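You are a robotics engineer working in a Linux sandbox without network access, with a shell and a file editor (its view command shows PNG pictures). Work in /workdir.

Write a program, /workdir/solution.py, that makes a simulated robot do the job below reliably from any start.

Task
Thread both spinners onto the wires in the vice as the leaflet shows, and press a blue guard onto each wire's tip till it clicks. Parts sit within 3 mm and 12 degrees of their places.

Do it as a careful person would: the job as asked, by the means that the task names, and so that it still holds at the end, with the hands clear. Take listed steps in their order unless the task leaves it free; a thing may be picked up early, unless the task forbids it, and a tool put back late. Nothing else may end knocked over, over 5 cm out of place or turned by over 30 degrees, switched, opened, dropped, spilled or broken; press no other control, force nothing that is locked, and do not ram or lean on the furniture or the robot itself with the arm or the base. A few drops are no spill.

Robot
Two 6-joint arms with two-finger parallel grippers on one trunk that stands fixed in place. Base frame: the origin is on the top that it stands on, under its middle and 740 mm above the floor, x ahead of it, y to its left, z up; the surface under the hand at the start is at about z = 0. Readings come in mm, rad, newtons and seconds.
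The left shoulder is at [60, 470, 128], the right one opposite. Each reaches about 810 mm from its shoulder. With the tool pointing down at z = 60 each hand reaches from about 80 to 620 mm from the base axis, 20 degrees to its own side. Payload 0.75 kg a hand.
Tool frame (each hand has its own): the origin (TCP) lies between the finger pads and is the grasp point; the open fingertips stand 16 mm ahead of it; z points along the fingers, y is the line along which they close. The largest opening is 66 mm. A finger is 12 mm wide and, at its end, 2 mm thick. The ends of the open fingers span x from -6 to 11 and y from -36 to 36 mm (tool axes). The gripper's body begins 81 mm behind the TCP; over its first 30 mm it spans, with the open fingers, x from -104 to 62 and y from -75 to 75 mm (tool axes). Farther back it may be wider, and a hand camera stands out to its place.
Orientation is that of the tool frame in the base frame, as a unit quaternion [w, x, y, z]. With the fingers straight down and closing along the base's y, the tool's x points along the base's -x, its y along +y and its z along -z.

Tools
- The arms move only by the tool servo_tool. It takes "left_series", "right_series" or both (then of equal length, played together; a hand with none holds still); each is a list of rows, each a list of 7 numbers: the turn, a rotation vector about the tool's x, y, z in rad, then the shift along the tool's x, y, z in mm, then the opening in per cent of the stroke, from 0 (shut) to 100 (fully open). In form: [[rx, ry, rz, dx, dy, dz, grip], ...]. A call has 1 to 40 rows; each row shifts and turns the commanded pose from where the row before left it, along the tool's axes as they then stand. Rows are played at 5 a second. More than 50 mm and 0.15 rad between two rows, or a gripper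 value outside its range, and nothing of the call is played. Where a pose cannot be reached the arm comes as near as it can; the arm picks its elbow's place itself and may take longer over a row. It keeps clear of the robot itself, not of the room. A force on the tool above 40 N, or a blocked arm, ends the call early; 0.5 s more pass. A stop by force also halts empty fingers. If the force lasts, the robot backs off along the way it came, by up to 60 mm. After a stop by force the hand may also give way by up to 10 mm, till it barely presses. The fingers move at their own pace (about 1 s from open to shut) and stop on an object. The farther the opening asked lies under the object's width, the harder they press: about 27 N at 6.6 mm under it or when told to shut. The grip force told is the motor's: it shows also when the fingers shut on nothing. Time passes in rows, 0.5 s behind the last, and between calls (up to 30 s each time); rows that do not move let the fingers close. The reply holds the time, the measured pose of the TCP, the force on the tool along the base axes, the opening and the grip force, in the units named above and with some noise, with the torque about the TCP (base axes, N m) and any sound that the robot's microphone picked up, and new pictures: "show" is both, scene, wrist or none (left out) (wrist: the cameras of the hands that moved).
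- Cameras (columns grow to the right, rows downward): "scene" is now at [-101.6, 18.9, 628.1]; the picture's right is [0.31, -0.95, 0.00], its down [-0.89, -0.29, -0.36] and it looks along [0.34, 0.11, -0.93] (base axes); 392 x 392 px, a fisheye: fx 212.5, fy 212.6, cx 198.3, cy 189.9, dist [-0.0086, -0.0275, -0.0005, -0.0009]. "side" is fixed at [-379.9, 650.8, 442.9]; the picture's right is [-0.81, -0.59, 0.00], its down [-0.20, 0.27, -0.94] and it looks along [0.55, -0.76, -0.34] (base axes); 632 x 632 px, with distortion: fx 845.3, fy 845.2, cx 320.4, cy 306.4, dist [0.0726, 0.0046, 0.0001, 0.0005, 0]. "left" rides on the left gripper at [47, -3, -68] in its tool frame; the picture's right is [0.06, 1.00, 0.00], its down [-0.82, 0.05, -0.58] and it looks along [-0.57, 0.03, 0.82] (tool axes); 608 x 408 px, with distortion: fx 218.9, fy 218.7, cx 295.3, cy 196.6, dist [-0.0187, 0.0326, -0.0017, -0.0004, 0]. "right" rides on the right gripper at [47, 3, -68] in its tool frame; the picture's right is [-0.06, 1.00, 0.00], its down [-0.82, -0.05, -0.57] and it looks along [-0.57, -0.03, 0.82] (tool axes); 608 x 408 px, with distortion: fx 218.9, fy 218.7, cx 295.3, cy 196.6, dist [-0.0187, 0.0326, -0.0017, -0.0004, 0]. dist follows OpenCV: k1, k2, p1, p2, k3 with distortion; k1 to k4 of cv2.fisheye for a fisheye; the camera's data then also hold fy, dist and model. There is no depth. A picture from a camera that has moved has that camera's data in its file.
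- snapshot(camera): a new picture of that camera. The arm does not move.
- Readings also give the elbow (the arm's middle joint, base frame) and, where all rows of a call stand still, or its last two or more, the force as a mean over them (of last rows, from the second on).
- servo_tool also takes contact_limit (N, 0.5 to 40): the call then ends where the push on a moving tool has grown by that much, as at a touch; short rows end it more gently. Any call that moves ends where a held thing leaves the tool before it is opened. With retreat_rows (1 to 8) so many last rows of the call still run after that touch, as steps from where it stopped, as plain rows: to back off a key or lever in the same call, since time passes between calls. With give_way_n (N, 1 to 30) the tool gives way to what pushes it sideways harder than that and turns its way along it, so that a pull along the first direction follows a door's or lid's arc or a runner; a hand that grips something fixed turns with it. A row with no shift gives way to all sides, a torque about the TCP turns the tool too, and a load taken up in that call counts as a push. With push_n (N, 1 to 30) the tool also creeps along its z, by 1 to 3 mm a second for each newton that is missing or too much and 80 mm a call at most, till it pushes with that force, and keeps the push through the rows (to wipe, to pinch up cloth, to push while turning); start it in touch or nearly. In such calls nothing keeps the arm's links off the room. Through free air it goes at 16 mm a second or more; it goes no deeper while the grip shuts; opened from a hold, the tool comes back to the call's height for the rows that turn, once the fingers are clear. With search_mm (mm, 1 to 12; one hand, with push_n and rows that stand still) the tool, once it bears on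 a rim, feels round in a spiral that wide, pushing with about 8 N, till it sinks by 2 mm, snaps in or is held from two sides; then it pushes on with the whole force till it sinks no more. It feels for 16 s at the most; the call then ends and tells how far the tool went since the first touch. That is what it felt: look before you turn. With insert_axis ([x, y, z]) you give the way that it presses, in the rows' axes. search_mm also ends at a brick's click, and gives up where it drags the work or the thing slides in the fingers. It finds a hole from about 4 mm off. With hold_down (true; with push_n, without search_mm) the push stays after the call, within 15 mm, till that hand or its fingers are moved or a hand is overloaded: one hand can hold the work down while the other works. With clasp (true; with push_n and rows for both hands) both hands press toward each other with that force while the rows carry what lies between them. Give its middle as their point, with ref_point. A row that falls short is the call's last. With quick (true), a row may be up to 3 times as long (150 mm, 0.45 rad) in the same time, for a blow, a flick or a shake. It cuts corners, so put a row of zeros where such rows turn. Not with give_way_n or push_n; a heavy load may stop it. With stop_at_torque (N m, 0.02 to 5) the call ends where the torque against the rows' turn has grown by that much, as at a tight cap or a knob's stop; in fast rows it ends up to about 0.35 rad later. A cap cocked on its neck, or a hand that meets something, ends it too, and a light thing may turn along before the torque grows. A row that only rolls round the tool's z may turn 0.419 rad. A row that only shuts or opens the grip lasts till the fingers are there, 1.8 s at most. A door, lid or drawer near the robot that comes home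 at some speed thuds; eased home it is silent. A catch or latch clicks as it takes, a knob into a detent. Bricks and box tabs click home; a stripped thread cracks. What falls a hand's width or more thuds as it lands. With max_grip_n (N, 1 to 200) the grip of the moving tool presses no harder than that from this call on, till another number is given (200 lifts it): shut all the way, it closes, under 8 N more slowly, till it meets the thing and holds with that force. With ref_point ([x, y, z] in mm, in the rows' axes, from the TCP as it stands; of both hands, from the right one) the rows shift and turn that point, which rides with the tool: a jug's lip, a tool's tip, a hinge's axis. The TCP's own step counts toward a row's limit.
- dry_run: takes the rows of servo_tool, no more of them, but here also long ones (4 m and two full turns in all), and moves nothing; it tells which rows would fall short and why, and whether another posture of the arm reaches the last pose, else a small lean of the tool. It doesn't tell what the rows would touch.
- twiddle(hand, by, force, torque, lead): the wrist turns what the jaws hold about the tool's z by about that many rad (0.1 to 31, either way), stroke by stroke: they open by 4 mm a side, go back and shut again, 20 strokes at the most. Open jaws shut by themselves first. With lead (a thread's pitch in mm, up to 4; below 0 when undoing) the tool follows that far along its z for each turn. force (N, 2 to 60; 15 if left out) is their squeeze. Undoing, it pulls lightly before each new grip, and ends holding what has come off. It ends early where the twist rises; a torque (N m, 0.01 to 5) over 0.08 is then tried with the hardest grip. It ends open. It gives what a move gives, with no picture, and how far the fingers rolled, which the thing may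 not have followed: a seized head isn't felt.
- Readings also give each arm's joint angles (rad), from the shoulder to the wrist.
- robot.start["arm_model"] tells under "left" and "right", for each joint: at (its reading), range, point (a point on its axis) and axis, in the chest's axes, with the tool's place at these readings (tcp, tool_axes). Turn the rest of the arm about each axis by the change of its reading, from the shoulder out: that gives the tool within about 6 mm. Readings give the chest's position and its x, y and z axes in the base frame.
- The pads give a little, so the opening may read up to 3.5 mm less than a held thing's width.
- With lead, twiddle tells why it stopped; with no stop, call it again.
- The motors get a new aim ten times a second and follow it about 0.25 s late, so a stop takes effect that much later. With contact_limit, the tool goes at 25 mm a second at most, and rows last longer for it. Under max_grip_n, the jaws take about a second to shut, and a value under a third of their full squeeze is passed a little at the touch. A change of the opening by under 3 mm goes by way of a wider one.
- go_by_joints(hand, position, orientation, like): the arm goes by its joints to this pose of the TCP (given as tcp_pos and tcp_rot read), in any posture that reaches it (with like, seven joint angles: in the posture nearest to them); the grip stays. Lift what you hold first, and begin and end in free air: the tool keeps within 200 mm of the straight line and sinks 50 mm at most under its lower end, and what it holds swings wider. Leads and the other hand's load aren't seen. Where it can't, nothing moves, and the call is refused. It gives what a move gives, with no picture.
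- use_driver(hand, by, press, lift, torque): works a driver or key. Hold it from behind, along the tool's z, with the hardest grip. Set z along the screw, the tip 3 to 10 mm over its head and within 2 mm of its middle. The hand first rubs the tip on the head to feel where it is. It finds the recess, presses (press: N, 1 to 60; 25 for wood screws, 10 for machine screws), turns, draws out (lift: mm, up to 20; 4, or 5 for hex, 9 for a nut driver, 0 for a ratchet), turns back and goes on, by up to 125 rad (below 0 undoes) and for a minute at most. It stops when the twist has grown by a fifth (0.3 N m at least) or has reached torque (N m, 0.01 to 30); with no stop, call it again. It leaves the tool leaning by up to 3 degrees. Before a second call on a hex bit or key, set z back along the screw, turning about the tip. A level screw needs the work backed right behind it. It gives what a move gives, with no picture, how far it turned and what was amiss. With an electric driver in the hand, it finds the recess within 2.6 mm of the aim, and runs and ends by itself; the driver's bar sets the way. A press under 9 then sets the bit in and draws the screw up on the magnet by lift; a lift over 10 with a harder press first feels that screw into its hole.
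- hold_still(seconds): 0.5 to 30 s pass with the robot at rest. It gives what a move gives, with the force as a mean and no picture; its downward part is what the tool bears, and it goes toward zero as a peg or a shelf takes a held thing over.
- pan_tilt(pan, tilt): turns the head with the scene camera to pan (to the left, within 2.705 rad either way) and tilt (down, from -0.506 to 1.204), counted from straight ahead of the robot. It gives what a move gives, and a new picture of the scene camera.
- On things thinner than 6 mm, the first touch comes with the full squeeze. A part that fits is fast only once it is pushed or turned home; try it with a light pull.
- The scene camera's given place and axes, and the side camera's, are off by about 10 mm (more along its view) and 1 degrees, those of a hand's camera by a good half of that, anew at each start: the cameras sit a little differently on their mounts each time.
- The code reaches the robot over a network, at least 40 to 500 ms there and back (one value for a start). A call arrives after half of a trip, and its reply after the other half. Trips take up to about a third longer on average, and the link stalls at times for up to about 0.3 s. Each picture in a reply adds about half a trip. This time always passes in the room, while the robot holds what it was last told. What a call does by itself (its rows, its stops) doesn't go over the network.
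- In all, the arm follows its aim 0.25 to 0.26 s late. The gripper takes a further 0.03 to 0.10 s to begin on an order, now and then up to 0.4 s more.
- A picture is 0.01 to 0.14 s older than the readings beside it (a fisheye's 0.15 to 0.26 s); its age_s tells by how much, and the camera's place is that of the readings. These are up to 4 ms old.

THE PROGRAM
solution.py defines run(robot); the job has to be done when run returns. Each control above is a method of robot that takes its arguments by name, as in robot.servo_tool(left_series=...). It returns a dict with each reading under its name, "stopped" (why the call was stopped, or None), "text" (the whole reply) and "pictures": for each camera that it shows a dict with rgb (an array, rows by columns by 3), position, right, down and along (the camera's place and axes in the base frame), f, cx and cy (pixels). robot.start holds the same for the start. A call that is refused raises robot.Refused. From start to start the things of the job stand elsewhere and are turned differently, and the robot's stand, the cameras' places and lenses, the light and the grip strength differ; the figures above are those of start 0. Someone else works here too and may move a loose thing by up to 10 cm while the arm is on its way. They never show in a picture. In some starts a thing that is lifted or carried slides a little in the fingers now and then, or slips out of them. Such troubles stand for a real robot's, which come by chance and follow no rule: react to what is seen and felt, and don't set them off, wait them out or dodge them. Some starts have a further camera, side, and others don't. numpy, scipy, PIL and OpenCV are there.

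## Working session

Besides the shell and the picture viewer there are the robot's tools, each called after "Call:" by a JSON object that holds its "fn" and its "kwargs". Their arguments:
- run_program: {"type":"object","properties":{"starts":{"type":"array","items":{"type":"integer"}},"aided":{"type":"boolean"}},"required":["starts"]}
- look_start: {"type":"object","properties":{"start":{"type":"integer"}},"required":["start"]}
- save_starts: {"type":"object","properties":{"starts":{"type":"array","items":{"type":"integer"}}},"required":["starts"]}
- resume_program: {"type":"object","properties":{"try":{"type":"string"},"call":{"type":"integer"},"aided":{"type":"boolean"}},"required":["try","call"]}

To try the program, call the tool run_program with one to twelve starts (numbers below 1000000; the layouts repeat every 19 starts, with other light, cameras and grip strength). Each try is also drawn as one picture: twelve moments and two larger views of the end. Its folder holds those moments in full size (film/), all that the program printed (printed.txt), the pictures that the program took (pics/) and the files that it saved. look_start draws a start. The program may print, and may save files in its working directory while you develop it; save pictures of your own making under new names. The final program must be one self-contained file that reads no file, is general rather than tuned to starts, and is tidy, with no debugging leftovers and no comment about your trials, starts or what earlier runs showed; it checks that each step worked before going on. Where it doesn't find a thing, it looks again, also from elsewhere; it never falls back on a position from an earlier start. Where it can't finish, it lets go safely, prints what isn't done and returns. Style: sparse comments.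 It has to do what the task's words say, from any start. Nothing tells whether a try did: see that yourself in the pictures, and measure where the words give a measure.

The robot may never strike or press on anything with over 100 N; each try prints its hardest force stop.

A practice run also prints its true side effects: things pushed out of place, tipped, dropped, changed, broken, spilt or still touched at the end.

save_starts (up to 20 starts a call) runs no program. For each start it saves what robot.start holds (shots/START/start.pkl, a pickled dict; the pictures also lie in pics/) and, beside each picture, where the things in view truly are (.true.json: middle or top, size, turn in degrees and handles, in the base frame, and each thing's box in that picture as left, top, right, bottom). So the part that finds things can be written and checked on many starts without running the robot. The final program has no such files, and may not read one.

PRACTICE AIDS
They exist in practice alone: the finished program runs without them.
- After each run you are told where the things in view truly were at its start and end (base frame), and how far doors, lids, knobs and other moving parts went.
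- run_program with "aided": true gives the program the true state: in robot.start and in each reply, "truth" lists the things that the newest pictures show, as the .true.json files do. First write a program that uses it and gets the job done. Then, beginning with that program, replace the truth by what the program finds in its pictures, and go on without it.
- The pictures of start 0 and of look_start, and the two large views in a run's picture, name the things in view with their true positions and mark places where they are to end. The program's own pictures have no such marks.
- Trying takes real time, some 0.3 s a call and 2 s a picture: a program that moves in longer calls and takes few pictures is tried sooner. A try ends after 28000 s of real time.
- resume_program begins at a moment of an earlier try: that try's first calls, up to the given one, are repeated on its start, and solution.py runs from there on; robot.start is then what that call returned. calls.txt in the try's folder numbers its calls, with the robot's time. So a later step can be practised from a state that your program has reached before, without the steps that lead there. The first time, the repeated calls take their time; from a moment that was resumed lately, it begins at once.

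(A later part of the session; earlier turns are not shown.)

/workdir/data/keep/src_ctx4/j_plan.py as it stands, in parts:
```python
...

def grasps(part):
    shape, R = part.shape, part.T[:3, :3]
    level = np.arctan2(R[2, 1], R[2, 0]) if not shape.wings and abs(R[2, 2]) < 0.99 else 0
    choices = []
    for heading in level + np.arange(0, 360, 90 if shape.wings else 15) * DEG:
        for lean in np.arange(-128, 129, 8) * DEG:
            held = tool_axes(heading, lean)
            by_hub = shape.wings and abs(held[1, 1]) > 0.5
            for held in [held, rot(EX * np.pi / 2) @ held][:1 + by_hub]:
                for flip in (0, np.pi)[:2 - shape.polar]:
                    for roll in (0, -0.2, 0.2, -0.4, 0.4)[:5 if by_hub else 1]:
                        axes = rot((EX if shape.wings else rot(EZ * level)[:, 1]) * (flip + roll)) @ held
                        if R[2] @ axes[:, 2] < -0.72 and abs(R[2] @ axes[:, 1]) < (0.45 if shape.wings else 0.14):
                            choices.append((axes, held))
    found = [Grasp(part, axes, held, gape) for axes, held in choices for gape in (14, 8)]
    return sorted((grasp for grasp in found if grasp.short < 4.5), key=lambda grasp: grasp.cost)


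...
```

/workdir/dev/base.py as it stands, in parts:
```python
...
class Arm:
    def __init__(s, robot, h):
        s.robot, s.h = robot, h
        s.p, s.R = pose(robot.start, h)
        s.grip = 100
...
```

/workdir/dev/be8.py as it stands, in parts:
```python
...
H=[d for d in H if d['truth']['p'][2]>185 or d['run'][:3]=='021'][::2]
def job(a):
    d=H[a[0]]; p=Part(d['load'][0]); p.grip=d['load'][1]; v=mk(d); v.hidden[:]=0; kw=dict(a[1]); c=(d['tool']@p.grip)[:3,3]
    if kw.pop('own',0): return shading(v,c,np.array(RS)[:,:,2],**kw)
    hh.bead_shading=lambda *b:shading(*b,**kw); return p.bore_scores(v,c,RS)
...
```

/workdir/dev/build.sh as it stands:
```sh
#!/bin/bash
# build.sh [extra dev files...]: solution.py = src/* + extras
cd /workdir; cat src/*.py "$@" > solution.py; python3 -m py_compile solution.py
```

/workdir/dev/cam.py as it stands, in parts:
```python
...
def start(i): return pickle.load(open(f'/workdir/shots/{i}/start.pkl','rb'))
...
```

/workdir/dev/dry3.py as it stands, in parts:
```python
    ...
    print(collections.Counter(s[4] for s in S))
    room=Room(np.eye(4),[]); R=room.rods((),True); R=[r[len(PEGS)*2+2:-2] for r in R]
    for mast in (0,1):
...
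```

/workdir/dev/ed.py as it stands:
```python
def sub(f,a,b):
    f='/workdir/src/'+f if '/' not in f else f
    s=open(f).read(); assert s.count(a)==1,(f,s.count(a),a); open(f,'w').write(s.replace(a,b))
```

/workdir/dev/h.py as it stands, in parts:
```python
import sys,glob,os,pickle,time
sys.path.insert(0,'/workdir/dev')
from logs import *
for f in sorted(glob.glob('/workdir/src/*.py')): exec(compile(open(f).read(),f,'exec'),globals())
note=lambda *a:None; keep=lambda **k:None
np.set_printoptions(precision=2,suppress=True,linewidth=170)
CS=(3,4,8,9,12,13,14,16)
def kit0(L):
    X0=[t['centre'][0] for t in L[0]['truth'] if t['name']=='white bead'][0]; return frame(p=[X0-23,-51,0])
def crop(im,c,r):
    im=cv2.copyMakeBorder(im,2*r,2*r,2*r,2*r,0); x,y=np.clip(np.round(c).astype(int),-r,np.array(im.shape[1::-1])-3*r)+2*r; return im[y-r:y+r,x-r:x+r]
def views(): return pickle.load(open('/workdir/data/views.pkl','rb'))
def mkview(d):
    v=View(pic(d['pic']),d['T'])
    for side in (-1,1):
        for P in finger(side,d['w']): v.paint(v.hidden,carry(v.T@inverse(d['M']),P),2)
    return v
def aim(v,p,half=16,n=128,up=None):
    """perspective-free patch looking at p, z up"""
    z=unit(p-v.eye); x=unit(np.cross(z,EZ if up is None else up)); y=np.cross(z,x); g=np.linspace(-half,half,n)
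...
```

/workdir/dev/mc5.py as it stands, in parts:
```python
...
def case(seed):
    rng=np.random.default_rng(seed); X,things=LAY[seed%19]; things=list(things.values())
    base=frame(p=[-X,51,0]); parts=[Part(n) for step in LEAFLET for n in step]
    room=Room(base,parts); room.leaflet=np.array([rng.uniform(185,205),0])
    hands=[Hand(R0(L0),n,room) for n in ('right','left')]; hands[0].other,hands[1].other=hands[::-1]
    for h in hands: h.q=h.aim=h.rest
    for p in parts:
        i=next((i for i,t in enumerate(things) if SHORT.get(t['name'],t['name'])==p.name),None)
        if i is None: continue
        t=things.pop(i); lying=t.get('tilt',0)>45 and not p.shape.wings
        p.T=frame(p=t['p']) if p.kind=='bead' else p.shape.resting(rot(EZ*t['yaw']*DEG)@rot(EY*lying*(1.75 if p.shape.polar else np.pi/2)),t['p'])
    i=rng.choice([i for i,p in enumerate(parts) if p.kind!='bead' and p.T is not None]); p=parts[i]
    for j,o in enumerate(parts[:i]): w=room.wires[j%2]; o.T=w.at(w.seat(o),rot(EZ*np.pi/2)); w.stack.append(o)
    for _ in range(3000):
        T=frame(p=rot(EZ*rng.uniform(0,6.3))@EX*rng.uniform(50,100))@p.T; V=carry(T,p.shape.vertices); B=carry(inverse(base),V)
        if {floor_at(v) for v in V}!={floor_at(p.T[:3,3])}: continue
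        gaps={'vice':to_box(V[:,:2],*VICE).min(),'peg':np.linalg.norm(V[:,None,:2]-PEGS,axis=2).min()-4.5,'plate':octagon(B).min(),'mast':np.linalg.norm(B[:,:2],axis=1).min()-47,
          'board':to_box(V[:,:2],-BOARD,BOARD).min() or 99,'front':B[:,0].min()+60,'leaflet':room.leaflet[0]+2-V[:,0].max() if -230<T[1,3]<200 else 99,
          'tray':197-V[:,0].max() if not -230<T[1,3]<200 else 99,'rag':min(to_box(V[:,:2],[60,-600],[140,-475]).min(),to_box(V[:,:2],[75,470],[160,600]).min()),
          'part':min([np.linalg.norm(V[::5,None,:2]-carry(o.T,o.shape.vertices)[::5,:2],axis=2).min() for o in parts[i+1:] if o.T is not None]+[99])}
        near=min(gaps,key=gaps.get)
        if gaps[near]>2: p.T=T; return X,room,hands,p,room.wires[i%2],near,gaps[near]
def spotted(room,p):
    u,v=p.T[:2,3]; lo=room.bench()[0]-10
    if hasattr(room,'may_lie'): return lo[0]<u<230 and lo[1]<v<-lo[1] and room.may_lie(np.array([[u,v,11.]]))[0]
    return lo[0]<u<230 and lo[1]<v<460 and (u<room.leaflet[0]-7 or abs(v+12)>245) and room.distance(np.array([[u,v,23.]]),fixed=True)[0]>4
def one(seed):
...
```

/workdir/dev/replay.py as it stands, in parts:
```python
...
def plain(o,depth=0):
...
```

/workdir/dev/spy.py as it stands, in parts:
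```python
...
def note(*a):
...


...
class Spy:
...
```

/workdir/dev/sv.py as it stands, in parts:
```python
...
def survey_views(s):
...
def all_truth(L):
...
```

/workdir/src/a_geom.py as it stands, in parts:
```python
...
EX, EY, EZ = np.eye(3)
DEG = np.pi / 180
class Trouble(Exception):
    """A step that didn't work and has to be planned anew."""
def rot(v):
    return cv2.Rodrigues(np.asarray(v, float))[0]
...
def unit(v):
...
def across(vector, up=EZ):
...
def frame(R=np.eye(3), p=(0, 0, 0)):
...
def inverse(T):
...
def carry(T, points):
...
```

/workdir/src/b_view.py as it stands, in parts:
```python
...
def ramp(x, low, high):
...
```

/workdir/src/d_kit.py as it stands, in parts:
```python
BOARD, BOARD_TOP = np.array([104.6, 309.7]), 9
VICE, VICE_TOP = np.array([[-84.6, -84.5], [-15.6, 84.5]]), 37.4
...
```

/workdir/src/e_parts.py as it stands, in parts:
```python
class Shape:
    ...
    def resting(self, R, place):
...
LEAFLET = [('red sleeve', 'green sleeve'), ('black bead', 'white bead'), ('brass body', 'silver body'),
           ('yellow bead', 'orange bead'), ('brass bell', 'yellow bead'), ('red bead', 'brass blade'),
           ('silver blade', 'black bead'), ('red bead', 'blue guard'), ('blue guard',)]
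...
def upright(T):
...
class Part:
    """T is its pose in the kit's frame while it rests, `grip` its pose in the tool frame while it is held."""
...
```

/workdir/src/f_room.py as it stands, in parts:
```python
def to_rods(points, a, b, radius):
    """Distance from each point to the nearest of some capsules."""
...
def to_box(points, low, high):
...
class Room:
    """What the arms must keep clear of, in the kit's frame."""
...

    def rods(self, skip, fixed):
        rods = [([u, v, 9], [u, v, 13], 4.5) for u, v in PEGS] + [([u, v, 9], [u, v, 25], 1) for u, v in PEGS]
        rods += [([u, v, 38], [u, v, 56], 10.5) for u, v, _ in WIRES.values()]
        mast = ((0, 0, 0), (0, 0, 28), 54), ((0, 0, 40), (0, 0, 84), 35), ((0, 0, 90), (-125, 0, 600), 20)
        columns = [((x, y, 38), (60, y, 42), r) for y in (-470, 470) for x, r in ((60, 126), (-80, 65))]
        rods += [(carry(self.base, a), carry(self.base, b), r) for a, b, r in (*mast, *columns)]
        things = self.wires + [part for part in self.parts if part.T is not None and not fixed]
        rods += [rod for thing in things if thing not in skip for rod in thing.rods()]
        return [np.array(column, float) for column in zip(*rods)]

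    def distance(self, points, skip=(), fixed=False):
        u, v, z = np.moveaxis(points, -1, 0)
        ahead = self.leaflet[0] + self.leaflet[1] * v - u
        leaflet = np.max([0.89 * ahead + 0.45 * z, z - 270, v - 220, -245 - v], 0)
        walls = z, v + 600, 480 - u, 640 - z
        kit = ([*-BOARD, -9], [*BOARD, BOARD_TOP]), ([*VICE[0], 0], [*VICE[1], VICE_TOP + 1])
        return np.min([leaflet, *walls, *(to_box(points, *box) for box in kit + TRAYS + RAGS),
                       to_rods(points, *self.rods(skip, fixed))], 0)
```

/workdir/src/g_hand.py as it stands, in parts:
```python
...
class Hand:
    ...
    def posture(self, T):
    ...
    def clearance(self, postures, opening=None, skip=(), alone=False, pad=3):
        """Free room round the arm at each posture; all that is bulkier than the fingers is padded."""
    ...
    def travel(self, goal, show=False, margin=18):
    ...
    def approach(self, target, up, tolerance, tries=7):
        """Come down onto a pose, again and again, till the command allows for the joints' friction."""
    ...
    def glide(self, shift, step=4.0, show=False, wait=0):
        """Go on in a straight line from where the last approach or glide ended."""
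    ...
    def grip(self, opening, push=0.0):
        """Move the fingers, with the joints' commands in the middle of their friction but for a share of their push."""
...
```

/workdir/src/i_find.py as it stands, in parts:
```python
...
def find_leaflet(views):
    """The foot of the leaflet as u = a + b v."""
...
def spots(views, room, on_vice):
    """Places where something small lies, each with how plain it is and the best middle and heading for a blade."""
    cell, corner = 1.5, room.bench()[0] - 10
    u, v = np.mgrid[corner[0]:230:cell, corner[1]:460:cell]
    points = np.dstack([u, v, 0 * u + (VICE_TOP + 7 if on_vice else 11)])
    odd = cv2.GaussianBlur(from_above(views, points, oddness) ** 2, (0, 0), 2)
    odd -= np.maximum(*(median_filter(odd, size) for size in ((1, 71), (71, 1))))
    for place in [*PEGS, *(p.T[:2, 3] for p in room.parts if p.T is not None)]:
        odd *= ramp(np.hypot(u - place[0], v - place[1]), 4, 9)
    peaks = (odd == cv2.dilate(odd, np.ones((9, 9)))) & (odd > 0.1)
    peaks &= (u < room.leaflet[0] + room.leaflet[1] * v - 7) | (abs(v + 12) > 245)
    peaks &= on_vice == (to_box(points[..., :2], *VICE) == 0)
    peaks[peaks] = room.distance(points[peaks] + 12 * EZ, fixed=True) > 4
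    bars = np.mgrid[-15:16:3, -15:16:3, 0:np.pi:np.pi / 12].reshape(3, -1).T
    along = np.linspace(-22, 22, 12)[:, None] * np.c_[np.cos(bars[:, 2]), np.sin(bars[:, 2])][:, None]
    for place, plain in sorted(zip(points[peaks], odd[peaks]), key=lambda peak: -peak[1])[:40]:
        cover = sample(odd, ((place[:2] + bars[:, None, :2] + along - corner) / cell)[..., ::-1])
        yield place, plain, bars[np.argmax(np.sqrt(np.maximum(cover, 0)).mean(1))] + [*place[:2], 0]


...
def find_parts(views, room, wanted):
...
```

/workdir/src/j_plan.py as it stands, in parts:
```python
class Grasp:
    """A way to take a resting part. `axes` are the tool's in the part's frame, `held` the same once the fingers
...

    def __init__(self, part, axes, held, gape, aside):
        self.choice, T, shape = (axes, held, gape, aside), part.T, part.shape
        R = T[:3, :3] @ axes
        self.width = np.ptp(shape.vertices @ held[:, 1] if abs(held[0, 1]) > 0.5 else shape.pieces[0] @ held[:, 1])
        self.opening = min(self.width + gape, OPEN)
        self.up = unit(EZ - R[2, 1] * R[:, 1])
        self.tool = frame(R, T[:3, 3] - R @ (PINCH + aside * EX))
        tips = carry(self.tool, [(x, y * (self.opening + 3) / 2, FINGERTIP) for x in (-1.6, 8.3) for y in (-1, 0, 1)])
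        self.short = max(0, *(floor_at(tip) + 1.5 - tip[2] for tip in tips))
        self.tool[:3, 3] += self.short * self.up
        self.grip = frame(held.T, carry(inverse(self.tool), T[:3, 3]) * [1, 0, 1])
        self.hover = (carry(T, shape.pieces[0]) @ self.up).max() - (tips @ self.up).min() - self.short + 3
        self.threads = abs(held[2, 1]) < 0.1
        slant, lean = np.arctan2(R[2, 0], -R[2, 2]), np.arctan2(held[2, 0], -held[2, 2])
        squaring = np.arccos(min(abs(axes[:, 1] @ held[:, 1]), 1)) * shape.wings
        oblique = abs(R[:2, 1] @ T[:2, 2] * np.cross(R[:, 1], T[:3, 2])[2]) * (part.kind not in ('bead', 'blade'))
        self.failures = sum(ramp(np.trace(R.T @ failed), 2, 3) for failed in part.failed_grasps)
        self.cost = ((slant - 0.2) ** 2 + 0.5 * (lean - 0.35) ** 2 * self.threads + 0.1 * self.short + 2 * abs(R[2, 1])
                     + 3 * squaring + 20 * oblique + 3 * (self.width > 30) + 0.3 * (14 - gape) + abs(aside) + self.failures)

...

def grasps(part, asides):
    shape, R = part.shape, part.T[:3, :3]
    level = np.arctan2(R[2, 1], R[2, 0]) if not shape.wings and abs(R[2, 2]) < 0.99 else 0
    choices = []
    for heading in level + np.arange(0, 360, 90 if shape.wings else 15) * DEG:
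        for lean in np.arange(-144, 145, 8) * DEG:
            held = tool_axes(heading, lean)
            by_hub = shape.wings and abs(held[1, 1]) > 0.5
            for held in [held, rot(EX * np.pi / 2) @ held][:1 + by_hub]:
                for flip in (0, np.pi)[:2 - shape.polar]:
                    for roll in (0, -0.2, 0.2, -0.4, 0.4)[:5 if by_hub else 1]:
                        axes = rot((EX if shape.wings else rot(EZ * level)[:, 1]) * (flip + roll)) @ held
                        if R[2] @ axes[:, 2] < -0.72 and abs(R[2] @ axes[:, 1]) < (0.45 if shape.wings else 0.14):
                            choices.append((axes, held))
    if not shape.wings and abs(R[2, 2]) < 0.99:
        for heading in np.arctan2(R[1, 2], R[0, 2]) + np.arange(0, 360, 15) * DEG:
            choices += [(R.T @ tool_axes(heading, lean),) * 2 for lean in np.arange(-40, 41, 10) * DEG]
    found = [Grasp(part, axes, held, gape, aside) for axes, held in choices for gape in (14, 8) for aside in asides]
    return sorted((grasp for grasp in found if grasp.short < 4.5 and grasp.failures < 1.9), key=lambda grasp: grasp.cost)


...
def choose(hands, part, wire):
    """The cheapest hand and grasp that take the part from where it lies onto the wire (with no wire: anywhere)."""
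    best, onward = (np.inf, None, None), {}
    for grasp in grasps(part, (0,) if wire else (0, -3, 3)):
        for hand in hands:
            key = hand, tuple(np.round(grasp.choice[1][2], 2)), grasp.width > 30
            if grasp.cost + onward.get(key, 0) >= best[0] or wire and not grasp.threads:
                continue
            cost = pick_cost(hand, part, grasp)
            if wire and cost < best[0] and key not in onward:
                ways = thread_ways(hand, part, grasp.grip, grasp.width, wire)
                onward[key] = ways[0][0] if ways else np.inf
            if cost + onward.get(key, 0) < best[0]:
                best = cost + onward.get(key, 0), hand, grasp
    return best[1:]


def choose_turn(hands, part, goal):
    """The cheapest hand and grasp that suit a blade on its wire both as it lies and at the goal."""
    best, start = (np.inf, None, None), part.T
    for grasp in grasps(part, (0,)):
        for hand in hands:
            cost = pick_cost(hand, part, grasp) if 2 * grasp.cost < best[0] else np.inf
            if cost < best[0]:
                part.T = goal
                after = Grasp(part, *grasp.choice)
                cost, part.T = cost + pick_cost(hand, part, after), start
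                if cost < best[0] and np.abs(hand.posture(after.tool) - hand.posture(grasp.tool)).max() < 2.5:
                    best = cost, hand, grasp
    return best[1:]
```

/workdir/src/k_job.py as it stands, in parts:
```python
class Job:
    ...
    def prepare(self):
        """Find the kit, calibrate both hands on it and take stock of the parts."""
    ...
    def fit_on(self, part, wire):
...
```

View /workdir/v/a.png

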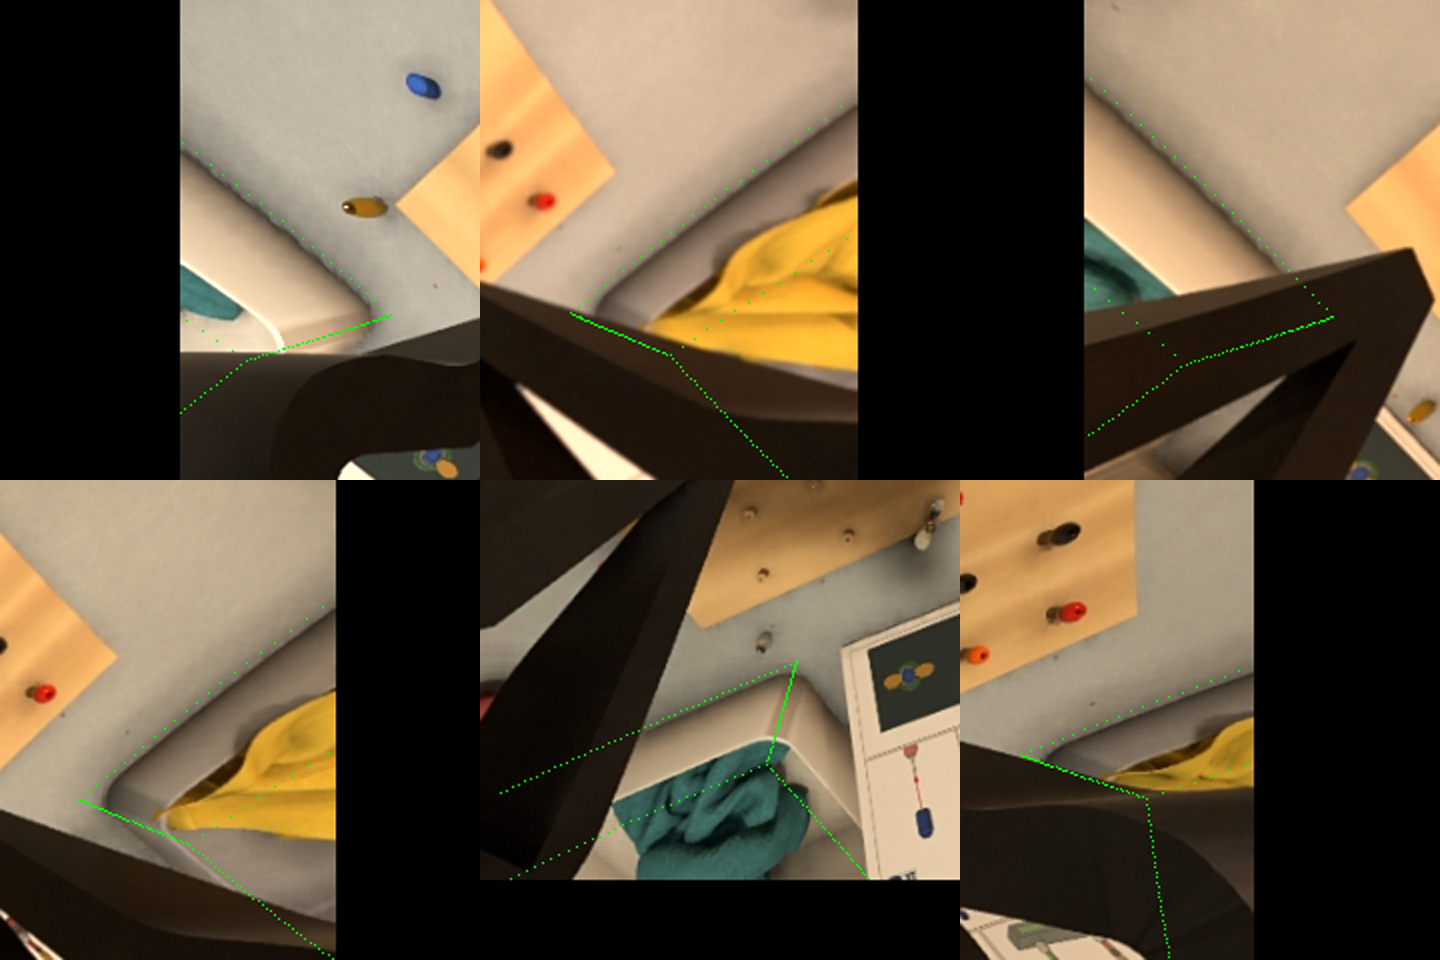

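```bash
cd /workdir; export OMP_NUM_THREADS=1 OPENBLAS_NUM_THREADS=1; diff -r src data/keep/src_run031 && echo src-clean; cat dev/ed.py; python3 - <<'E'
from dev.ed import sub
sub('f_room','''        columns = [((x, y, 38), (60, y, 42), r) for y in (-470, 470) for x, r in ((60, 126), (-80, 65))]
''','''        columns = [((x, y, z), (60, y, z), r) for y in (-470, 470) for x, z, r in ((60, 60, 117), (-80, 40, 65))]
''')
sub('f_room','''        rods += [(carry(self.base, a), carry(self.base, b), r) for a, b, r in (*mast, *columns)]
        things = self.wires + [part for part in self.parts if part.T is not None and not fixed]
''','''        rods += [(carry(self.base, a), carry(self.base, b), r) for a, b, r in (mast if bare else (*mast, *columns))]
        things = self.wires + [part for part in self.parts if part.T is not None and not bare]
''')
sub('f_room','''    def rods(self, skip, fixed):
''','''    def to_feet(self, points):
        """Distance from the eight-sided plates on which the arms stand."""
        x, y, z = np.moveaxis(carry(inverse(self.base), points), -1, 0)
        x, y = abs(x - 60), abs(abs(y) - 470)
        return np.maximum(np.max([x, y, (x + y) / np.sqrt(2)], 0) - 102, z - 9)

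    def way_up(self, place):
        """Straight up, but beside an arm's foot slanting away from its column."""
        outward = min((place * [1, 1, 0] - carry(self.base, [60, y, 0]) for y in (-470, 470)), key=across)
        return unit(EZ + 0.55 * ramp(across(outward), 145, 125) * unit(outward))

    def rods(self, skip, bare):
''')
sub('f_room','''    def distance(self, points, skip=(), fixed=False):
''','''    def distance(self, points, skip=(), bare=False):
        """How far points are from everything; `bare` leaves out the parts and the zones round the arms' columns."""
''')
sub('f_room','''                       to_rods(points, *self.rods(skip, fixed))], 0)''','''                       self.to_feet(points), to_rods(points, *self.rods(skip, bare))], 0)''')
sub('i_find','''    peaks[peaks] = room.distance(points[peaks] + 12 * EZ, fixed=True) > 4
''','''    peaks &= room.to_feet(points * [1, 1, 0]) > 2
    peaks[peaks] = room.distance(points[peaks] + 12 * EZ, bare=True) > 4
''')
sub('j_plan','''    def __init__(self, part, axes, held, gape, aside):
        self.choice, T, shape = (axes, held, gape, aside), part.T, part.shape''','''    def __init__(self, part, axes, held, gape, aside, up):
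        self.choice, T, shape = (axes, held, gape, aside, up), part.T, part.shape''')
sub('j_plan','''unit(EZ - R[2, 1] * R[:, 1])''','''unit(up - (up @ R[:, 1]) * R[:, 1])''')
sub('j_plan','''def grasps(part, asides):''','''def grasps(part, asides=(0,), up=EZ):''')
sub('j_plan','''Grasp(part, axes, held, gape, aside) for''','''Grasp(part, axes, held, gape, aside, up) for''')
sub('j_plan','''grasps(part, (0,) if wire else (0, -3, 3)):''','''grasps(part, (0,) if wire else (0, -3, 3), hands[0].room.way_up(part.T[:3, 3])):''')
sub('j_plan','''grasps(part, (0,)):''','''grasps(part):''')
E
grep -n "fixed=" -r src dev | cut -c1-110; sed -i 's/fixed=True/bare=True/' dev/mc*.py; sed -i "s/'tray':197/'tray':189/; s/    if hasattr(room,'may_lie').*/    if room.to_feet(np.array([u,v,0.]))<2: return False/" dev/mc5.py; sed -i 's/room.rods((),True)/room.rods((),False)/' dev/dry3.py; python3 -m dev.dry3 | grep -A12 '^0 .* my'; python3 -m dev.dry | head -20; time python3 -m dev.mc5 0 760
```

```text
src-clean
def sub(f,a,b):
    f='/workdir/src/'+f if '/' not in f else f
    s=open(f).read(); assert s.count(a)==1,(f,s.count(a),a); open(f,'w').write(s.replace(a,b))
src/f_room.py:74:    def distance(self, points, skip=(), fixed=False):
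src/i_find.py:45:    peaks[peaks] = room.distance(points[peaks] + 12 * EZ, fixed=True) > 4
dev/mc.py:27:            if room.distance(V,fixed=True).min()<-0.1: continue
dev/mc5.py:32:    return lo[0]<u<230 and lo[1]<v<460 and (u<room.leaflet[0]-7 or abs(v+12)>245) and room.dista
0 20 374 my clearance at robot boundary [-42.99 -35.43 -30.12 -16.18  -6.88  -3.33  13.52]
   ball [ -85.    0. -113.   32.] 5 [-31.18 -22.11  -9.55]
   ball [ 52.   0. -80.  17.] 51 [-35.93 -21.79 -10.06]
   ball [  0. -62. -90.  21.] 3 [-42.99 -34.98 -28.33]
   ball [  0.  -11.3  13.2   2. ] 19 [-38.02 -12.08  -3.32]
   ball [  3.3 -11.3  13.2   2. ] 3 [-35.31 -27.71  -4.85]
   ball [  6.6 -11.3  13.2   2. ] 163 [-38.6  -15.15   1.42]
   ball [ -0.5 -13.    7.    4. ] 1 [-16.06 -16.06 -16.06]
   ball [  6.5 -13.    7.    4. ] 25 [-37.33 -13.51  -3.84]
   ball [  7.  -15.   -1.    5.5] 2 [-20.45 -16.07 -11.68]
   ball [  0. -24. -30.  19.] 28 [-27.91 -15.79  -4.85]
   ball [  0. -32. -50.  27.] 74 [-36.14 -17.37  13.52]
0 66 143 my clearance at robot boundary [-42.61 -35.7  -31.08 -15.7   -7.05  -3.16  -0.2 ]
   ball [ 52.   0. -80.  17.] 27 [-42.61 -23.89  -8.5 ]
   ball [  0.  -34.3  13.2   2. ] 10 [-40.22  -9.4   -2.61]
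   ball [  6.6 -34.3  13.2   2. ] 57 [-34.92 -13.72  -0.2 ]
   ball [  6.5 -36.    7.    4. ] 8 [-22.79 -15.23 -10.05]
   ball [  7.  -38.   -1.    5.5] 1 [-10.85 -10.85 -10.85]
   ball [  0. -47. -30.  19.] 14 [-25.96 -14.52  -4.62]
   ball [  0. -55. -50.  27.] 26 [-34.49 -14.16  -1.9 ]
1 20 310 my clearance at robot boundary [-19.3  -16.03 -11.77  -2.64   1.87   4.2    7.61]
   ball [ -85.    0. -113.   32.] 23 [-19.3   -5.76   1.86]
   ball [ 52.   0. -80.  17.] 43 [-18.48 -11.36  -1.45]
   ball [  0. -62. -90.  21.] 13 [-12.4   -7.04   0.36]
   ball [  0.  -11.3  13.2   2. ] 27 [-7.45  0.34  4.78]
Counter({'every row is in reach': 1110, "the arm would meet the robot's body": 690}) 63122 690
right 33 [-0.36 -1.    2.58  0.5   1.83  1.12] cl 13 tcp [ 118. -392.  167.] r 97Traceback (most recent call last):
  File "<stdin>", line 2, in <module>
  File "/workdir/dev/ed.py", line 3, in sub
    s=open(f).read(); assert s.count(a)==1,(f,s.count(a),a); open(f,'w').write(s.replace(a,b))
      ~~~~^^^
FileNotFoundError: [Errno 2] No such file or directory: '/workdir/src/f_room'
multiprocessing.pool.RemoteTraceback: 
"""
Traceback (most recent call last):
  File "/workdir/dev/mc5.py", line 38, in one
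    return seed,int(X),p.name,upright(p.T),p.T[:2,3].round(),near,round(g),spotted(room,p),direct,direct or choose(hands,p,None)[0] is not None
                                                                           ~~~~~~~^^^^^^^^
  File "/workdir/dev/mc5.py", line 31, in spotted
    if room.to_feet(np.array([u,v,0.]))<2: return False
       ^^^^^^^^^^^^
AttributeError: 'Room' object has no attribute 'to_feet'
"""

The above exception was the direct cause of the following exception:

Traceback (most recent call last):
  File "/workdir/dev/mc5.py", line 41, in <module>
    res=[r for r in Pool(2).map(one,range(int(sys.argv[1]),int(sys.argv[2])),4) if r]
                    ~~~~~~~~~~~^^^^^^^^^^^^^^^^^^^^^^^^^^^^^^^^^^^^^^^^^^^^^^^^
AttributeError: 'Room' object has no attribute 'to_feet'

real	0m21.080s
user	0m39.872s
sys	0m1.064s
```

```bash
cd /workdir; export OMP_NUM_THREADS=1 OPENBLAS_NUM_THREADS=1; sed -i "s|f='/workdir/src/'+f if '/' not in f else f|f='/workdir/src/'+f.removesuffix('.py')+'.py' if '/' not in f else f|" dev/ed.py; python3 - <<'E'
from dev.ed import sub
sub('f_room','''        columns = [((x, y, 38), (60, y, 42), r) for y in (-470, 470) for x, r in ((60, 126), (-80, 65))]
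''','''        columns = [((x, y, z), (60, y, z), r) for y in (-470, 470) for x, z, r in ((60, 60, 117), (-80, 40, 65))]
''')
sub('f_room','''        rods += [(carry(self.base, a), carry(self.base, b), r) for a, b, r in (*mast, *columns)]
        things = self.wires + [part for part in self.parts if part.T is not None and not fixed]
''','''        rods += [(carry(self.base, a), carry(self.base, b), r) for a, b, r in (mast if bare else (*mast, *columns))]
        things = self.wires + [part for part in self.parts if part.T is not None and not bare]
''')
sub('f_room','''    def rods(self, skip, fixed):
''','''    def to_feet(self, points):
        """Distance from the eight-sided plates on which the arms stand."""
        x, y, z = np.moveaxis(carry(inverse(self.base), points), -1, 0)
        x, y = abs(x - 60), abs(abs(y) - 470)
        return np.maximum(np.max([x, y, (x + y) / np.sqrt(2)], 0) - 102, z - 9)

    def way_up(self, place):
        """Straight up, but beside an arm's foot slanting away from its column."""
        outward = min((place * [1, 1, 0] - carry(self.base, [60, y, 0]) for y in (-470, 470)), key=across)
        return unit(EZ + 0.55 * ramp(across(outward), 145, 125) * unit(outward))

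    def rods(self, skip, bare):
''')
sub('f_room','''    def distance(self, points, skip=(), fixed=False):
''','''    def distance(self, points, skip=(), bare=False):
        """How far points are from everything; `bare` leaves out the parts and the zones round the arms' columns."""
''')
sub('f_room','''                       to_rods(points, *self.rods(skip, fixed))], 0)''','''                       self.to_feet(points), to_rods(points, *self.rods(skip, bare))], 0)''')
sub('i_find','''    peaks[peaks] = room.distance(points[peaks] + 12 * EZ, fixed=True) > 4
''','''    peaks &= room.to_feet(points * [1, 1, 0]) > 2
    peaks[peaks] = room.distance(points[peaks] + 12 * EZ, bare=True) > 4
''')
sub('j_plan','''    def __init__(self, part, axes, held, gape, aside):
        self.choice, T, shape = (axes, held, gape, aside), part.T, part.shape''','''    def __init__(self, part, axes, held, gape, aside, up):
        self.choice, T, shape = (axes, held, gape, aside, up), part.T, part.shape''')
sub('j_plan','''unit(EZ - R[2, 1] * R[:, 1])''','''unit(up - (up @ R[:, 1]) * R[:, 1])''')
sub('j_plan','''def grasps(part, asides):''','''def grasps(part, asides=(0,), up=EZ):''')
sub('j_plan','''Grasp(part, axes, held, gape, aside) for''','''Grasp(part, axes, held, gape, aside, up) for''')
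sub('j_plan','''grasps(part, (0,) if wire else (0, -3, 3)):''','''grasps(part, (0,) if wire else (0, -3, 3), hands[0].room.way_up(part.T[:3, 3])):''')
sub('j_plan','''grasps(part, (0,)):''','''grasps(part):''')
E
python3 -m dev.dry3 | grep -A12 '^0 20 .* my'; python3 -m dev.dry | head -20; time python3 -m dev.mc5 0 760
```

```text
0 20 374 my clearance at robot boundary [-44.23 -36.64 -29.03  -8.34   0.54   3.02  13.13]
   ball [ -85.    0. -113.   32.] 7 [-35.84  -9.19  -7.58]
   ball [ 52.   0. -80.  17.] 74 [-36.33 -16.3    0.28]
   ball [  0. -62. -90.  21.] 11 [-44.23 -29.49 -13.86]
   ball [  0.  -11.3  13.2   2. ] 11 [-39.58  -8.76   0.19]
   ball [  6.6 -11.3  13.2   2. ] 110 [-40.07  -3.22   5.39]
   ball [ -0.5 -13.    7.    4. ] 2 [-2.48 -0.27  1.95]
   ball [  6.5 -13.    7.    4. ] 32 [-37.47  -3.8    3.8 ]
   ball [  7.  -15.   -1.    5.5] 1 [-4.47 -4.47 -4.47]
   ball [  0. -24. -30.  19.] 40 [-14.89  -3.73   2.65]
   ball [  0. -32. -50.  27.] 86 [-28.76 -11.34  13.13]
0 66 143 my clearance at robot boundary [-43.15 -37.   -30.38  -8.57   1.32   3.11   4.95]
   ball [ 52.   0. -80.  17.] 42 [-43.15 -19.64   0.63]
Counter({'every row is in reach': 1110, "the arm would meet the robot's body": 690}) 63122 690
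760 spotted 758 direct 747 any 759
81 270 red sleeve True [ 187. -164.] leaflet 4 False True True
330 220 green sleeve True [-167.   75.] mast 6 True False False
677 170 blue guard True [179. -91.] leaflet 3 False True True
real	1m30.219s
user	2m52.152s
sys	0m4.592s
```

```bash
cd /workdir; export OMP_NUM_THREADS=1 OPENBLAS_NUM_THREADS=1; for s in 0 1 2 3 4 5 6 8 9 12 13 14 16 18; do r=010; case $s in 0|3|4|6) r=009;; esac; [ -e runs/${r}_start$s/pics ] && [ -n "$(ls runs/${r}_start$s/pics | head -30 | tail -n +20)" ] || { rm -rf runs/${r}_start$s/pics.tmp; mkdir -p runs/${r}_start$s/pics; cp -n data/s$s/img/* runs/${r}_start$s/pics/; }; done; python3 - <<'E'
from dev.ed import sub
sub('i_find','room.leaflet[1] * v - 7)','room.leaflet[1] * v + 1)')
E
cat > dev/tl.py <<'E'
from dev.sv import *
def one(s):
    L,V=survey_views(s); parts=[Part(n) for st in LEAFLET for n in st]; room=Room(inverse(kit0(L)),parts)
    room.leaflet=find_leaflet(V)-[2,0]
    find_parts(V,room,parts); T=all_truth(L)
    bad=[(p.name,None if p.T is None else p.T[:3,3].round()) for p in parts if p.T is None or min([np.linalg.norm(t['p']-p.T[:3,3]) for t in T if t['name'].split()[0]==p.colour and p.kind in t['name']]+[99])>4]
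    left=[(p[:2].round().tolist(),round(float(q),2),round(float(p[0]-room.leaflet@[1,p[1]])),round(float(room.to_feet(p*[1,1,0])))) for p,q,_ in spots(V,room,False)]
    return s,bad,len(left),[l for l in left if l[2]>-8 and abs(l[0][1]+12)<245 or l[3]<28]
if __name__=='__main__':
    from multiprocessing import Pool
    for r in Pool(2).imap(one,SS): print(*r)
E
time python3 -m dev.tl
```

```text
0 [] 38 [([-52.0, 430.0], 0.27, -237, 4), ([-100.0, -306.0], 0.25, -303, 12), ([-198.0, -358.0], 0.17, -403, 4), ([-70.0, -314.0], 0.12, -273, 2)]
1 [('blue guard', array([155., 111.,   8.]))] 36 [([218.0, 191.0], 0.28, 0, 399), ([-70.0, 460.0], 0.26, -298, 5), ([-102.0, 428.0], 0.17, -329, 5), ([-98.0, -307.0], 0.11, -296, 21), ([-114.0, 412.0], 0.11, -340, 8), ([-193.0, 412.0], 0.1, -419, 8)]
2 [('blue guard', array([148., 121.,   8.]))] 40 [([-70.0, 460.0], 0.3, -271, 5), ([192.0, 188.0], 0.29, 0, 383), ([-109.0, 420.0], 0.24, -309, 5), ([-100.0, 431.0], 0.23, -300, 4), ([190.0, 64.0], 0.22, 1, 469), ([180.0, -224.0], 0.17, 0, 276), ([-100.0, -306.0], 0.13, -278, 21)]
3 [('silver body', array([ 96., -49.,  13.])), ('blue guard', array([  38., -350.,    8.]))] 38 [([-72.0, 460.0], 0.3, -295, 4), ([-104.0, 425.0], 0.25, -326, 5), ([210.0, 179.0], 0.2, -3, 402), ([-102.0, -304.0], 0.13, -298, 21)]
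4 [('blue guard', array([ 98., -26.,  18.]))] 40 [([-104.0, 425.0], 0.24, -299, 5), ([-100.0, -306.0], 0.16, -258, 21), ([-55.0, -416.0], 0.14, -207, 3)]
5 [('blue guard', array([167.,  97.,   8.]))] 33 [([-112.0, -368.0], 0.3, -333, 3), ([-123.0, 460.0], 0.29, -327, 3), ([208.0, 196.0], 0.23, -1, 424), ([-156.0, 424.0], 0.16, -361, 5)]
6 [] 36 [([-68.0, 460.0], 0.28, -285, 6), ([-94.0, 434.0], 0.23, -310, 6), ([209.0, 196.0], 0.17, -2, 389), ([-112.0, 412.0], 0.15, -327, 9), ([-102.0, -306.0], 0.11, -302, 20)]
8 [('blue guard', array([ 144., -128.,    9.]))] 40 [([-70.0, 460.0], 0.29, -285, 5), ([-103.0, 426.0], 0.25, -317, 5), ([-85.0, 444.0], 0.24, -299, 5), ([-100.0, -304.0], 0.14, -307, 22), ([-246.0, -356.0], 0.14, -452, 3), ([209.0, 89.0], 0.13, -2, 464)]
9 [('silver body', array([-129.,  -25.,    4.])), ('blue guard', array([  27., -344.,    9.]))] 40 [([-162.0, -368.0], 0.3, -350, 3), ([-209.0, -322.0], 0.28, -399, 3), ([-191.0, -340.0], 0.24, -380, 3)]
12 [] 40 [([-101.0, -306.0], 0.29, -291, 12), ([-52.0, 431.0], 0.28, -242, 3), ([-197.0, -358.0], 0.18, -387, 3), ([-35.0, 446.0], 0.16, -225, 4), ([-142.0, 414.0], 0.14, -332, 4), ([-52.0, -325.0], 0.13, -242, 6)]
13 [('blue guard', array([135., 118.,   9.]))] 40 [([-164.0, -367.0], 0.27, -384, 3), ([-209.0, -322.0], 0.26, -427, 3), ([-154.0, -390.0], 0.15, -375, 4)]
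14 [('blue guard', array([ 15., -20.,  17.]))] 40 [([-73.0, 460.0], 0.31, -262, 3), ([-109.0, 424.0], 0.22, -298, 3), ([184.0, 200.0], 0.22, 0, 368)]
16 [('blue guard', array([ -59., -154.,   17.]))] 39 [([-72.0, 460.0], 0.29, -284, 4), ([206.0, 198.0], 0.27, -1, 385), ([-104.0, 426.0], 0.21, -316, 4), ([204.0, 82.0], 0.2, 0, 467), ([-248.0, -360.0], 0.17, -444, 3), ([-100.0, -304.0], 0.14, -297, 22)]
18 [('blue guard', array([115., -23.,   8.]))] 39 [([204.0, 84.0], 0.29, 0, 464), ([204.0, 209.0], 0.27, 0, 376), ([-80.0, 450.0], 0.21, -284, 4), ([-98.0, 432.0], 0.19, -302, 4), ([-100.0, -304.0], 0.14, -304, 22), ([-97.0, -334.0], 0.11, -301, 3)]
real	1m49.943s
user	3m28.947s
sys	0m4.130s
```

```bash
cd /workdir; export OMP_NUM_THREADS=1 OPENBLAS_NUM_THREADS=1; python3 - <<'E'
from dev.ed import sub
sub('i_find','-peak[1])[:40]','-peak[1])[:50]')
E
sed -i "s|glob.glob('/workdir/src/\*.py')|glob.glob(os.environ.get('SRC','/workdir/src')+'/*.py')|" dev/h.py
cat > dev/tl2.py <<'E'
from dev.sv import *
import dev.h as H
def one(s):
    L,V=survey_views(s); parts=[Part(n) for st in LEAFLET for n in st]; room=Room(inverse(kit0(L)),parts)
    room.leaflet=find_leaflet(V)-[2,0]
    got=[]; plain=H.award
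    H.award=lambda c,r,w:(got.append(c),plain(c,r,w))
    find_parts(V,room,parts); H.award=plain; T=all_truth(L); out=[]
    for n in sorted({c[1] for c in got[-1]}):
        col,kind=n.split(); tp=[t['p'] for t in T if t['name'].split()[0]==col and kind in t['name']]
        d=lambda c:min(np.linalg.norm(p-c[2][:3,3]) for p in tp)
        right=[(c[0],d(c)) for c in got[-1] if c[1]==n and d(c)<12]
        wrong=[c for c in got[-1] if c[1]==n and min(np.linalg.norm(p.T[:3,3]-c[2][:3,3]) for p in parts if p.T is not None)>25]
        w=max(wrong,key=lambda c:c[0]) if wrong else None
        if n=='silver body' or w and (w[0]>0.6 or right and w[0]>max(right)[0]-0.2): out.append('%s %s wrong %s'%(n,'%.2f/%.0fmm'%max(right) if right else '-',w and '%.2f%s'%(w[0],w[2][:2,3].round())))
    return s,'; '.join(out)
if __name__=='__main__':
    from multiprocessing import Pool
    for r in Pool(2).imap(one,SS): print(*r)
E
SRC=data/keep/src_run031 python3 -m dev.tl2; echo; python3 -m dev.tl2
```

```text
0 silver body 0.79/0mm wrong None
1 silver body 0.93/0mm wrong None
2 silver body 0.73/0mm wrong None
3 silver body 0.65/10mm wrong 0.43[-280.   42.]
4 silver body 0.81/0mm wrong 0.40[-279.   41.]
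5 silver body 0.81/1mm wrong None
6 silver body 0.79/1mm wrong None
8 silver body 0.86/1mm wrong None
9 silver body 0.78/7mm wrong None
12 silver body 0.69/2mm wrong None
13 silver body 0.85/0mm wrong None
14 silver body 0.72/0mm wrong 0.54[-274.   88.]
16 silver body 0.91/0mm wrong None
18 silver body 0.73/1mm wrong None

0 silver blade 0.99/1mm wrong 0.67[-44. 439.]; silver body 0.79/0mm wrong None
1 silver body 0.93/0mm wrong None
2 silver body 0.73/0mm wrong 0.50[196.  64.]
3 silver body 0.65/10mm wrong 0.52[217. 175.]
4 silver body 0.81/0mm wrong 0.40[-279.   41.]
5 silver body 0.81/1mm wrong None
6 silver body 0.79/1mm wrong None
8 silver body 0.86/1mm wrong None
9 silver body 0.78/7mm wrong None
12 silver body 0.69/2mm wrong None
13 silver body 0.85/0mm wrong None
14 silver body 0.72/0mm wrong 0.54[-274.   88.]
16 silver body 0.91/0mm wrong 0.59[215. 198.]
18 silver blade 1.16/1mm wrong 0.80[215.  77.]; silver body 0.73/1mm wrong 0.64[208.  85.]
```

```bash
cd /workdir; export OMP_NUM_THREADS=1 OPENBLAS_NUM_THREADS=1; python3 - <<'E'
from dev.ed import sub
sub('i_find','''    peaks &= (u < room.leaflet[0] + room.leaflet[1] * v + 1) | (abs(v + 12) > 245)
    peaks &= on_vice == (to_box(points[..., :2], *VICE) == 0)
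    peaks &= room.to_feet(points * [1, 1, 0]) > 2
    peaks[peaks] = room.distance(points[peaks] + 12 * EZ, bare=True) > 4
''','''    to_leaflet = np.maximum(room.leaflet[0] + room.leaflet[1] * v - u + 3, abs(v + 12) - 236)
    to_rim = np.minimum(to_leaflet, room.to_feet(points * [1, 1, 0]))
    peaks &= (to_rim > 2) & (on_vice == (to_box(points[..., :2], *VICE) == 0))
    peaks[peaks] = room.distance(points[peaks] + 12 * EZ, bare=True) > 4
    odd -= 0.2 * (to_rim < 10)
''')
E
python3 -m dev.tl2
cat > dev/x6.py <<'E'


class GiveUp(Exception):
    pass


def inject(robot):
    rng = np.random.default_rng(int(abs(sum(robot.start['right_tcp_pos'])) * 10))
    placed = set()
    thread, search, init = Job.thread, Job.search, Grasp.__init__

    def my_init(g, part, *a):
        init(g, part, *a)
        if part not in placed and not part.on_peg and upright(part.T):
            g.cost += 6 * (np.arctan2(a[1][2, 0], -a[1][2, 2]) - 0.65) ** 2

    def my_thread(job, hand, part, wire, R, low):
        if part not in placed:
            placed.add(part)
            room, s = job.room, np.sign(hand.shoulder[1])
            where = 'plate' if rng.random() < 0.7 else 'leaflet'
            for k in range(4000):
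                want = rng.uniform(1, 5 + k / 200)
                if where == 'plate':
                    az = -s * rng.uniform(5, 110) * DEG
                    place = carry(room.base, rot(EZ * az) @ EX * rng.uniform(105, 150) + [60, 470 * s, 0])
                else:
                    v = rng.uniform(-200, 170); place = np.array([room.leaflet @ [1, v] - rng.uniform(0, 30), v, 0])
                T = part.shape.resting(rot(EZ * rng.uniform(0, 6.3)) @ part.lay, place); V = carry(T, part.shape.vertices)
                g = room.to_feet(V * [1, 1, 0]).min() if where == 'plate' else (room.leaflet[0] + room.leaflet[1] * V[:, 1] + 2 - V[:, 0]).min()
                if not 0.5 < g < want or to_box(V[:, :2], -BOARD, BOARD).min() < 8 or abs(place[1]) > 445: continue
                others = [rod for p in job.parts if p.T is not None for rod in p.rods()]
                if to_rods(V, *map(np.array, zip(*others))).min() < 15: continue
                up = room.way_up(place)
                tools = [frame(p=1.5 * EZ + h * up) @ T @ inverse(part.grip) for h in (0, 12, 30, 55)]
                qs = [hand.posture(t) for t in tools]
                if all(q is not None for q in qs) and hand.clearance(qs, hand.width + 12, alone=True, pad=-3).min() > 2:
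                    note('INJECT', where, part.name, T[:3, 3], 'base', carry(inverse(room.base), T[:3, 3]), 'gap', g)
                    view = hand.travel(qs[3], show=True)
                    try:
                        hand.approach(view.slack @ tools[1], up, 1.5); hand.glide(-12.5 * up, 3, wait=1)
                    except Trouble as e:
                        note('  placing:', e)
                    hand.grip(hand.width + 12)
                    hand.load, part.grip, part.views = None, None, []
                    part.last_seen = place + 70 * unit(np.array([40, 0.6 * place[1], 0]) - place)
                    hand.glide(45 * up, 6)
                    raise Trouble('left the %s at the %s' % (part.name, where))
        return thread(job, hand, part, wire, R, low)

    def my_search(job, part, attempt):
        if attempt > 1: raise GiveUp(part.name)
        search(job, part, attempt)

    def my_work(job):
        job.prepare()
        for i in [0, 1] + sorted(rng.choice([4, 5, 8, 11, 12], 2, replace=False).tolist() + [int(rng.choice([2, 3, 7]))]) + [15]:
            try:
                job.fit_on(job.parts[i], job.room.wires[i % 2]); note('DONE', job.parts[i].name)
            except (GiveUp, Trouble) as e:
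                note('GAVE UP', e); print('gave up', e); job.parts[i].T = None
    Job.thread, Job.search, Job.work, Grasp.__init__ = my_thread, my_search, my_work, my_init


plain_run = run


def run(robot):
    import traceback, io, contextlib
    try:
        with contextlib.redirect_stdout(io.StringIO()):
            spy = Spy(robot); inject(spy); plain_run(spy)
        note('END')
    except Exception:
        note('CRASH', traceback.format_exc())
        print(traceback.format_exc()[-300:])
E
dev/build.sh dev/spy.py dev/x6.py
```

```text
0 silver blade 0.99/1mm wrong 0.78[-100. -309.]; silver body 0.79/0mm wrong None
1 silver body 0.93/0mm wrong None
2 silver body 0.73/0mm wrong None
3 silver body 0.65/10mm wrong 0.43[-280.   42.]
4 silver body 0.81/0mm wrong 0.40[-279.   41.]
5 silver body 0.81/1mm wrong None
6 silver body 0.79/1mm wrong None
8 silver body 0.86/1mm wrong None
9 silver body 0.78/7mm wrong None
12 silver body 0.69/2mm wrong None
13 silver body 0.85/0mm wrong None
14 silver body 0.72/0mm wrong 0.54[-274.   88.]
16 silver body 0.91/0mm wrong None
18 silver body 0.73/1mm wrong None
```

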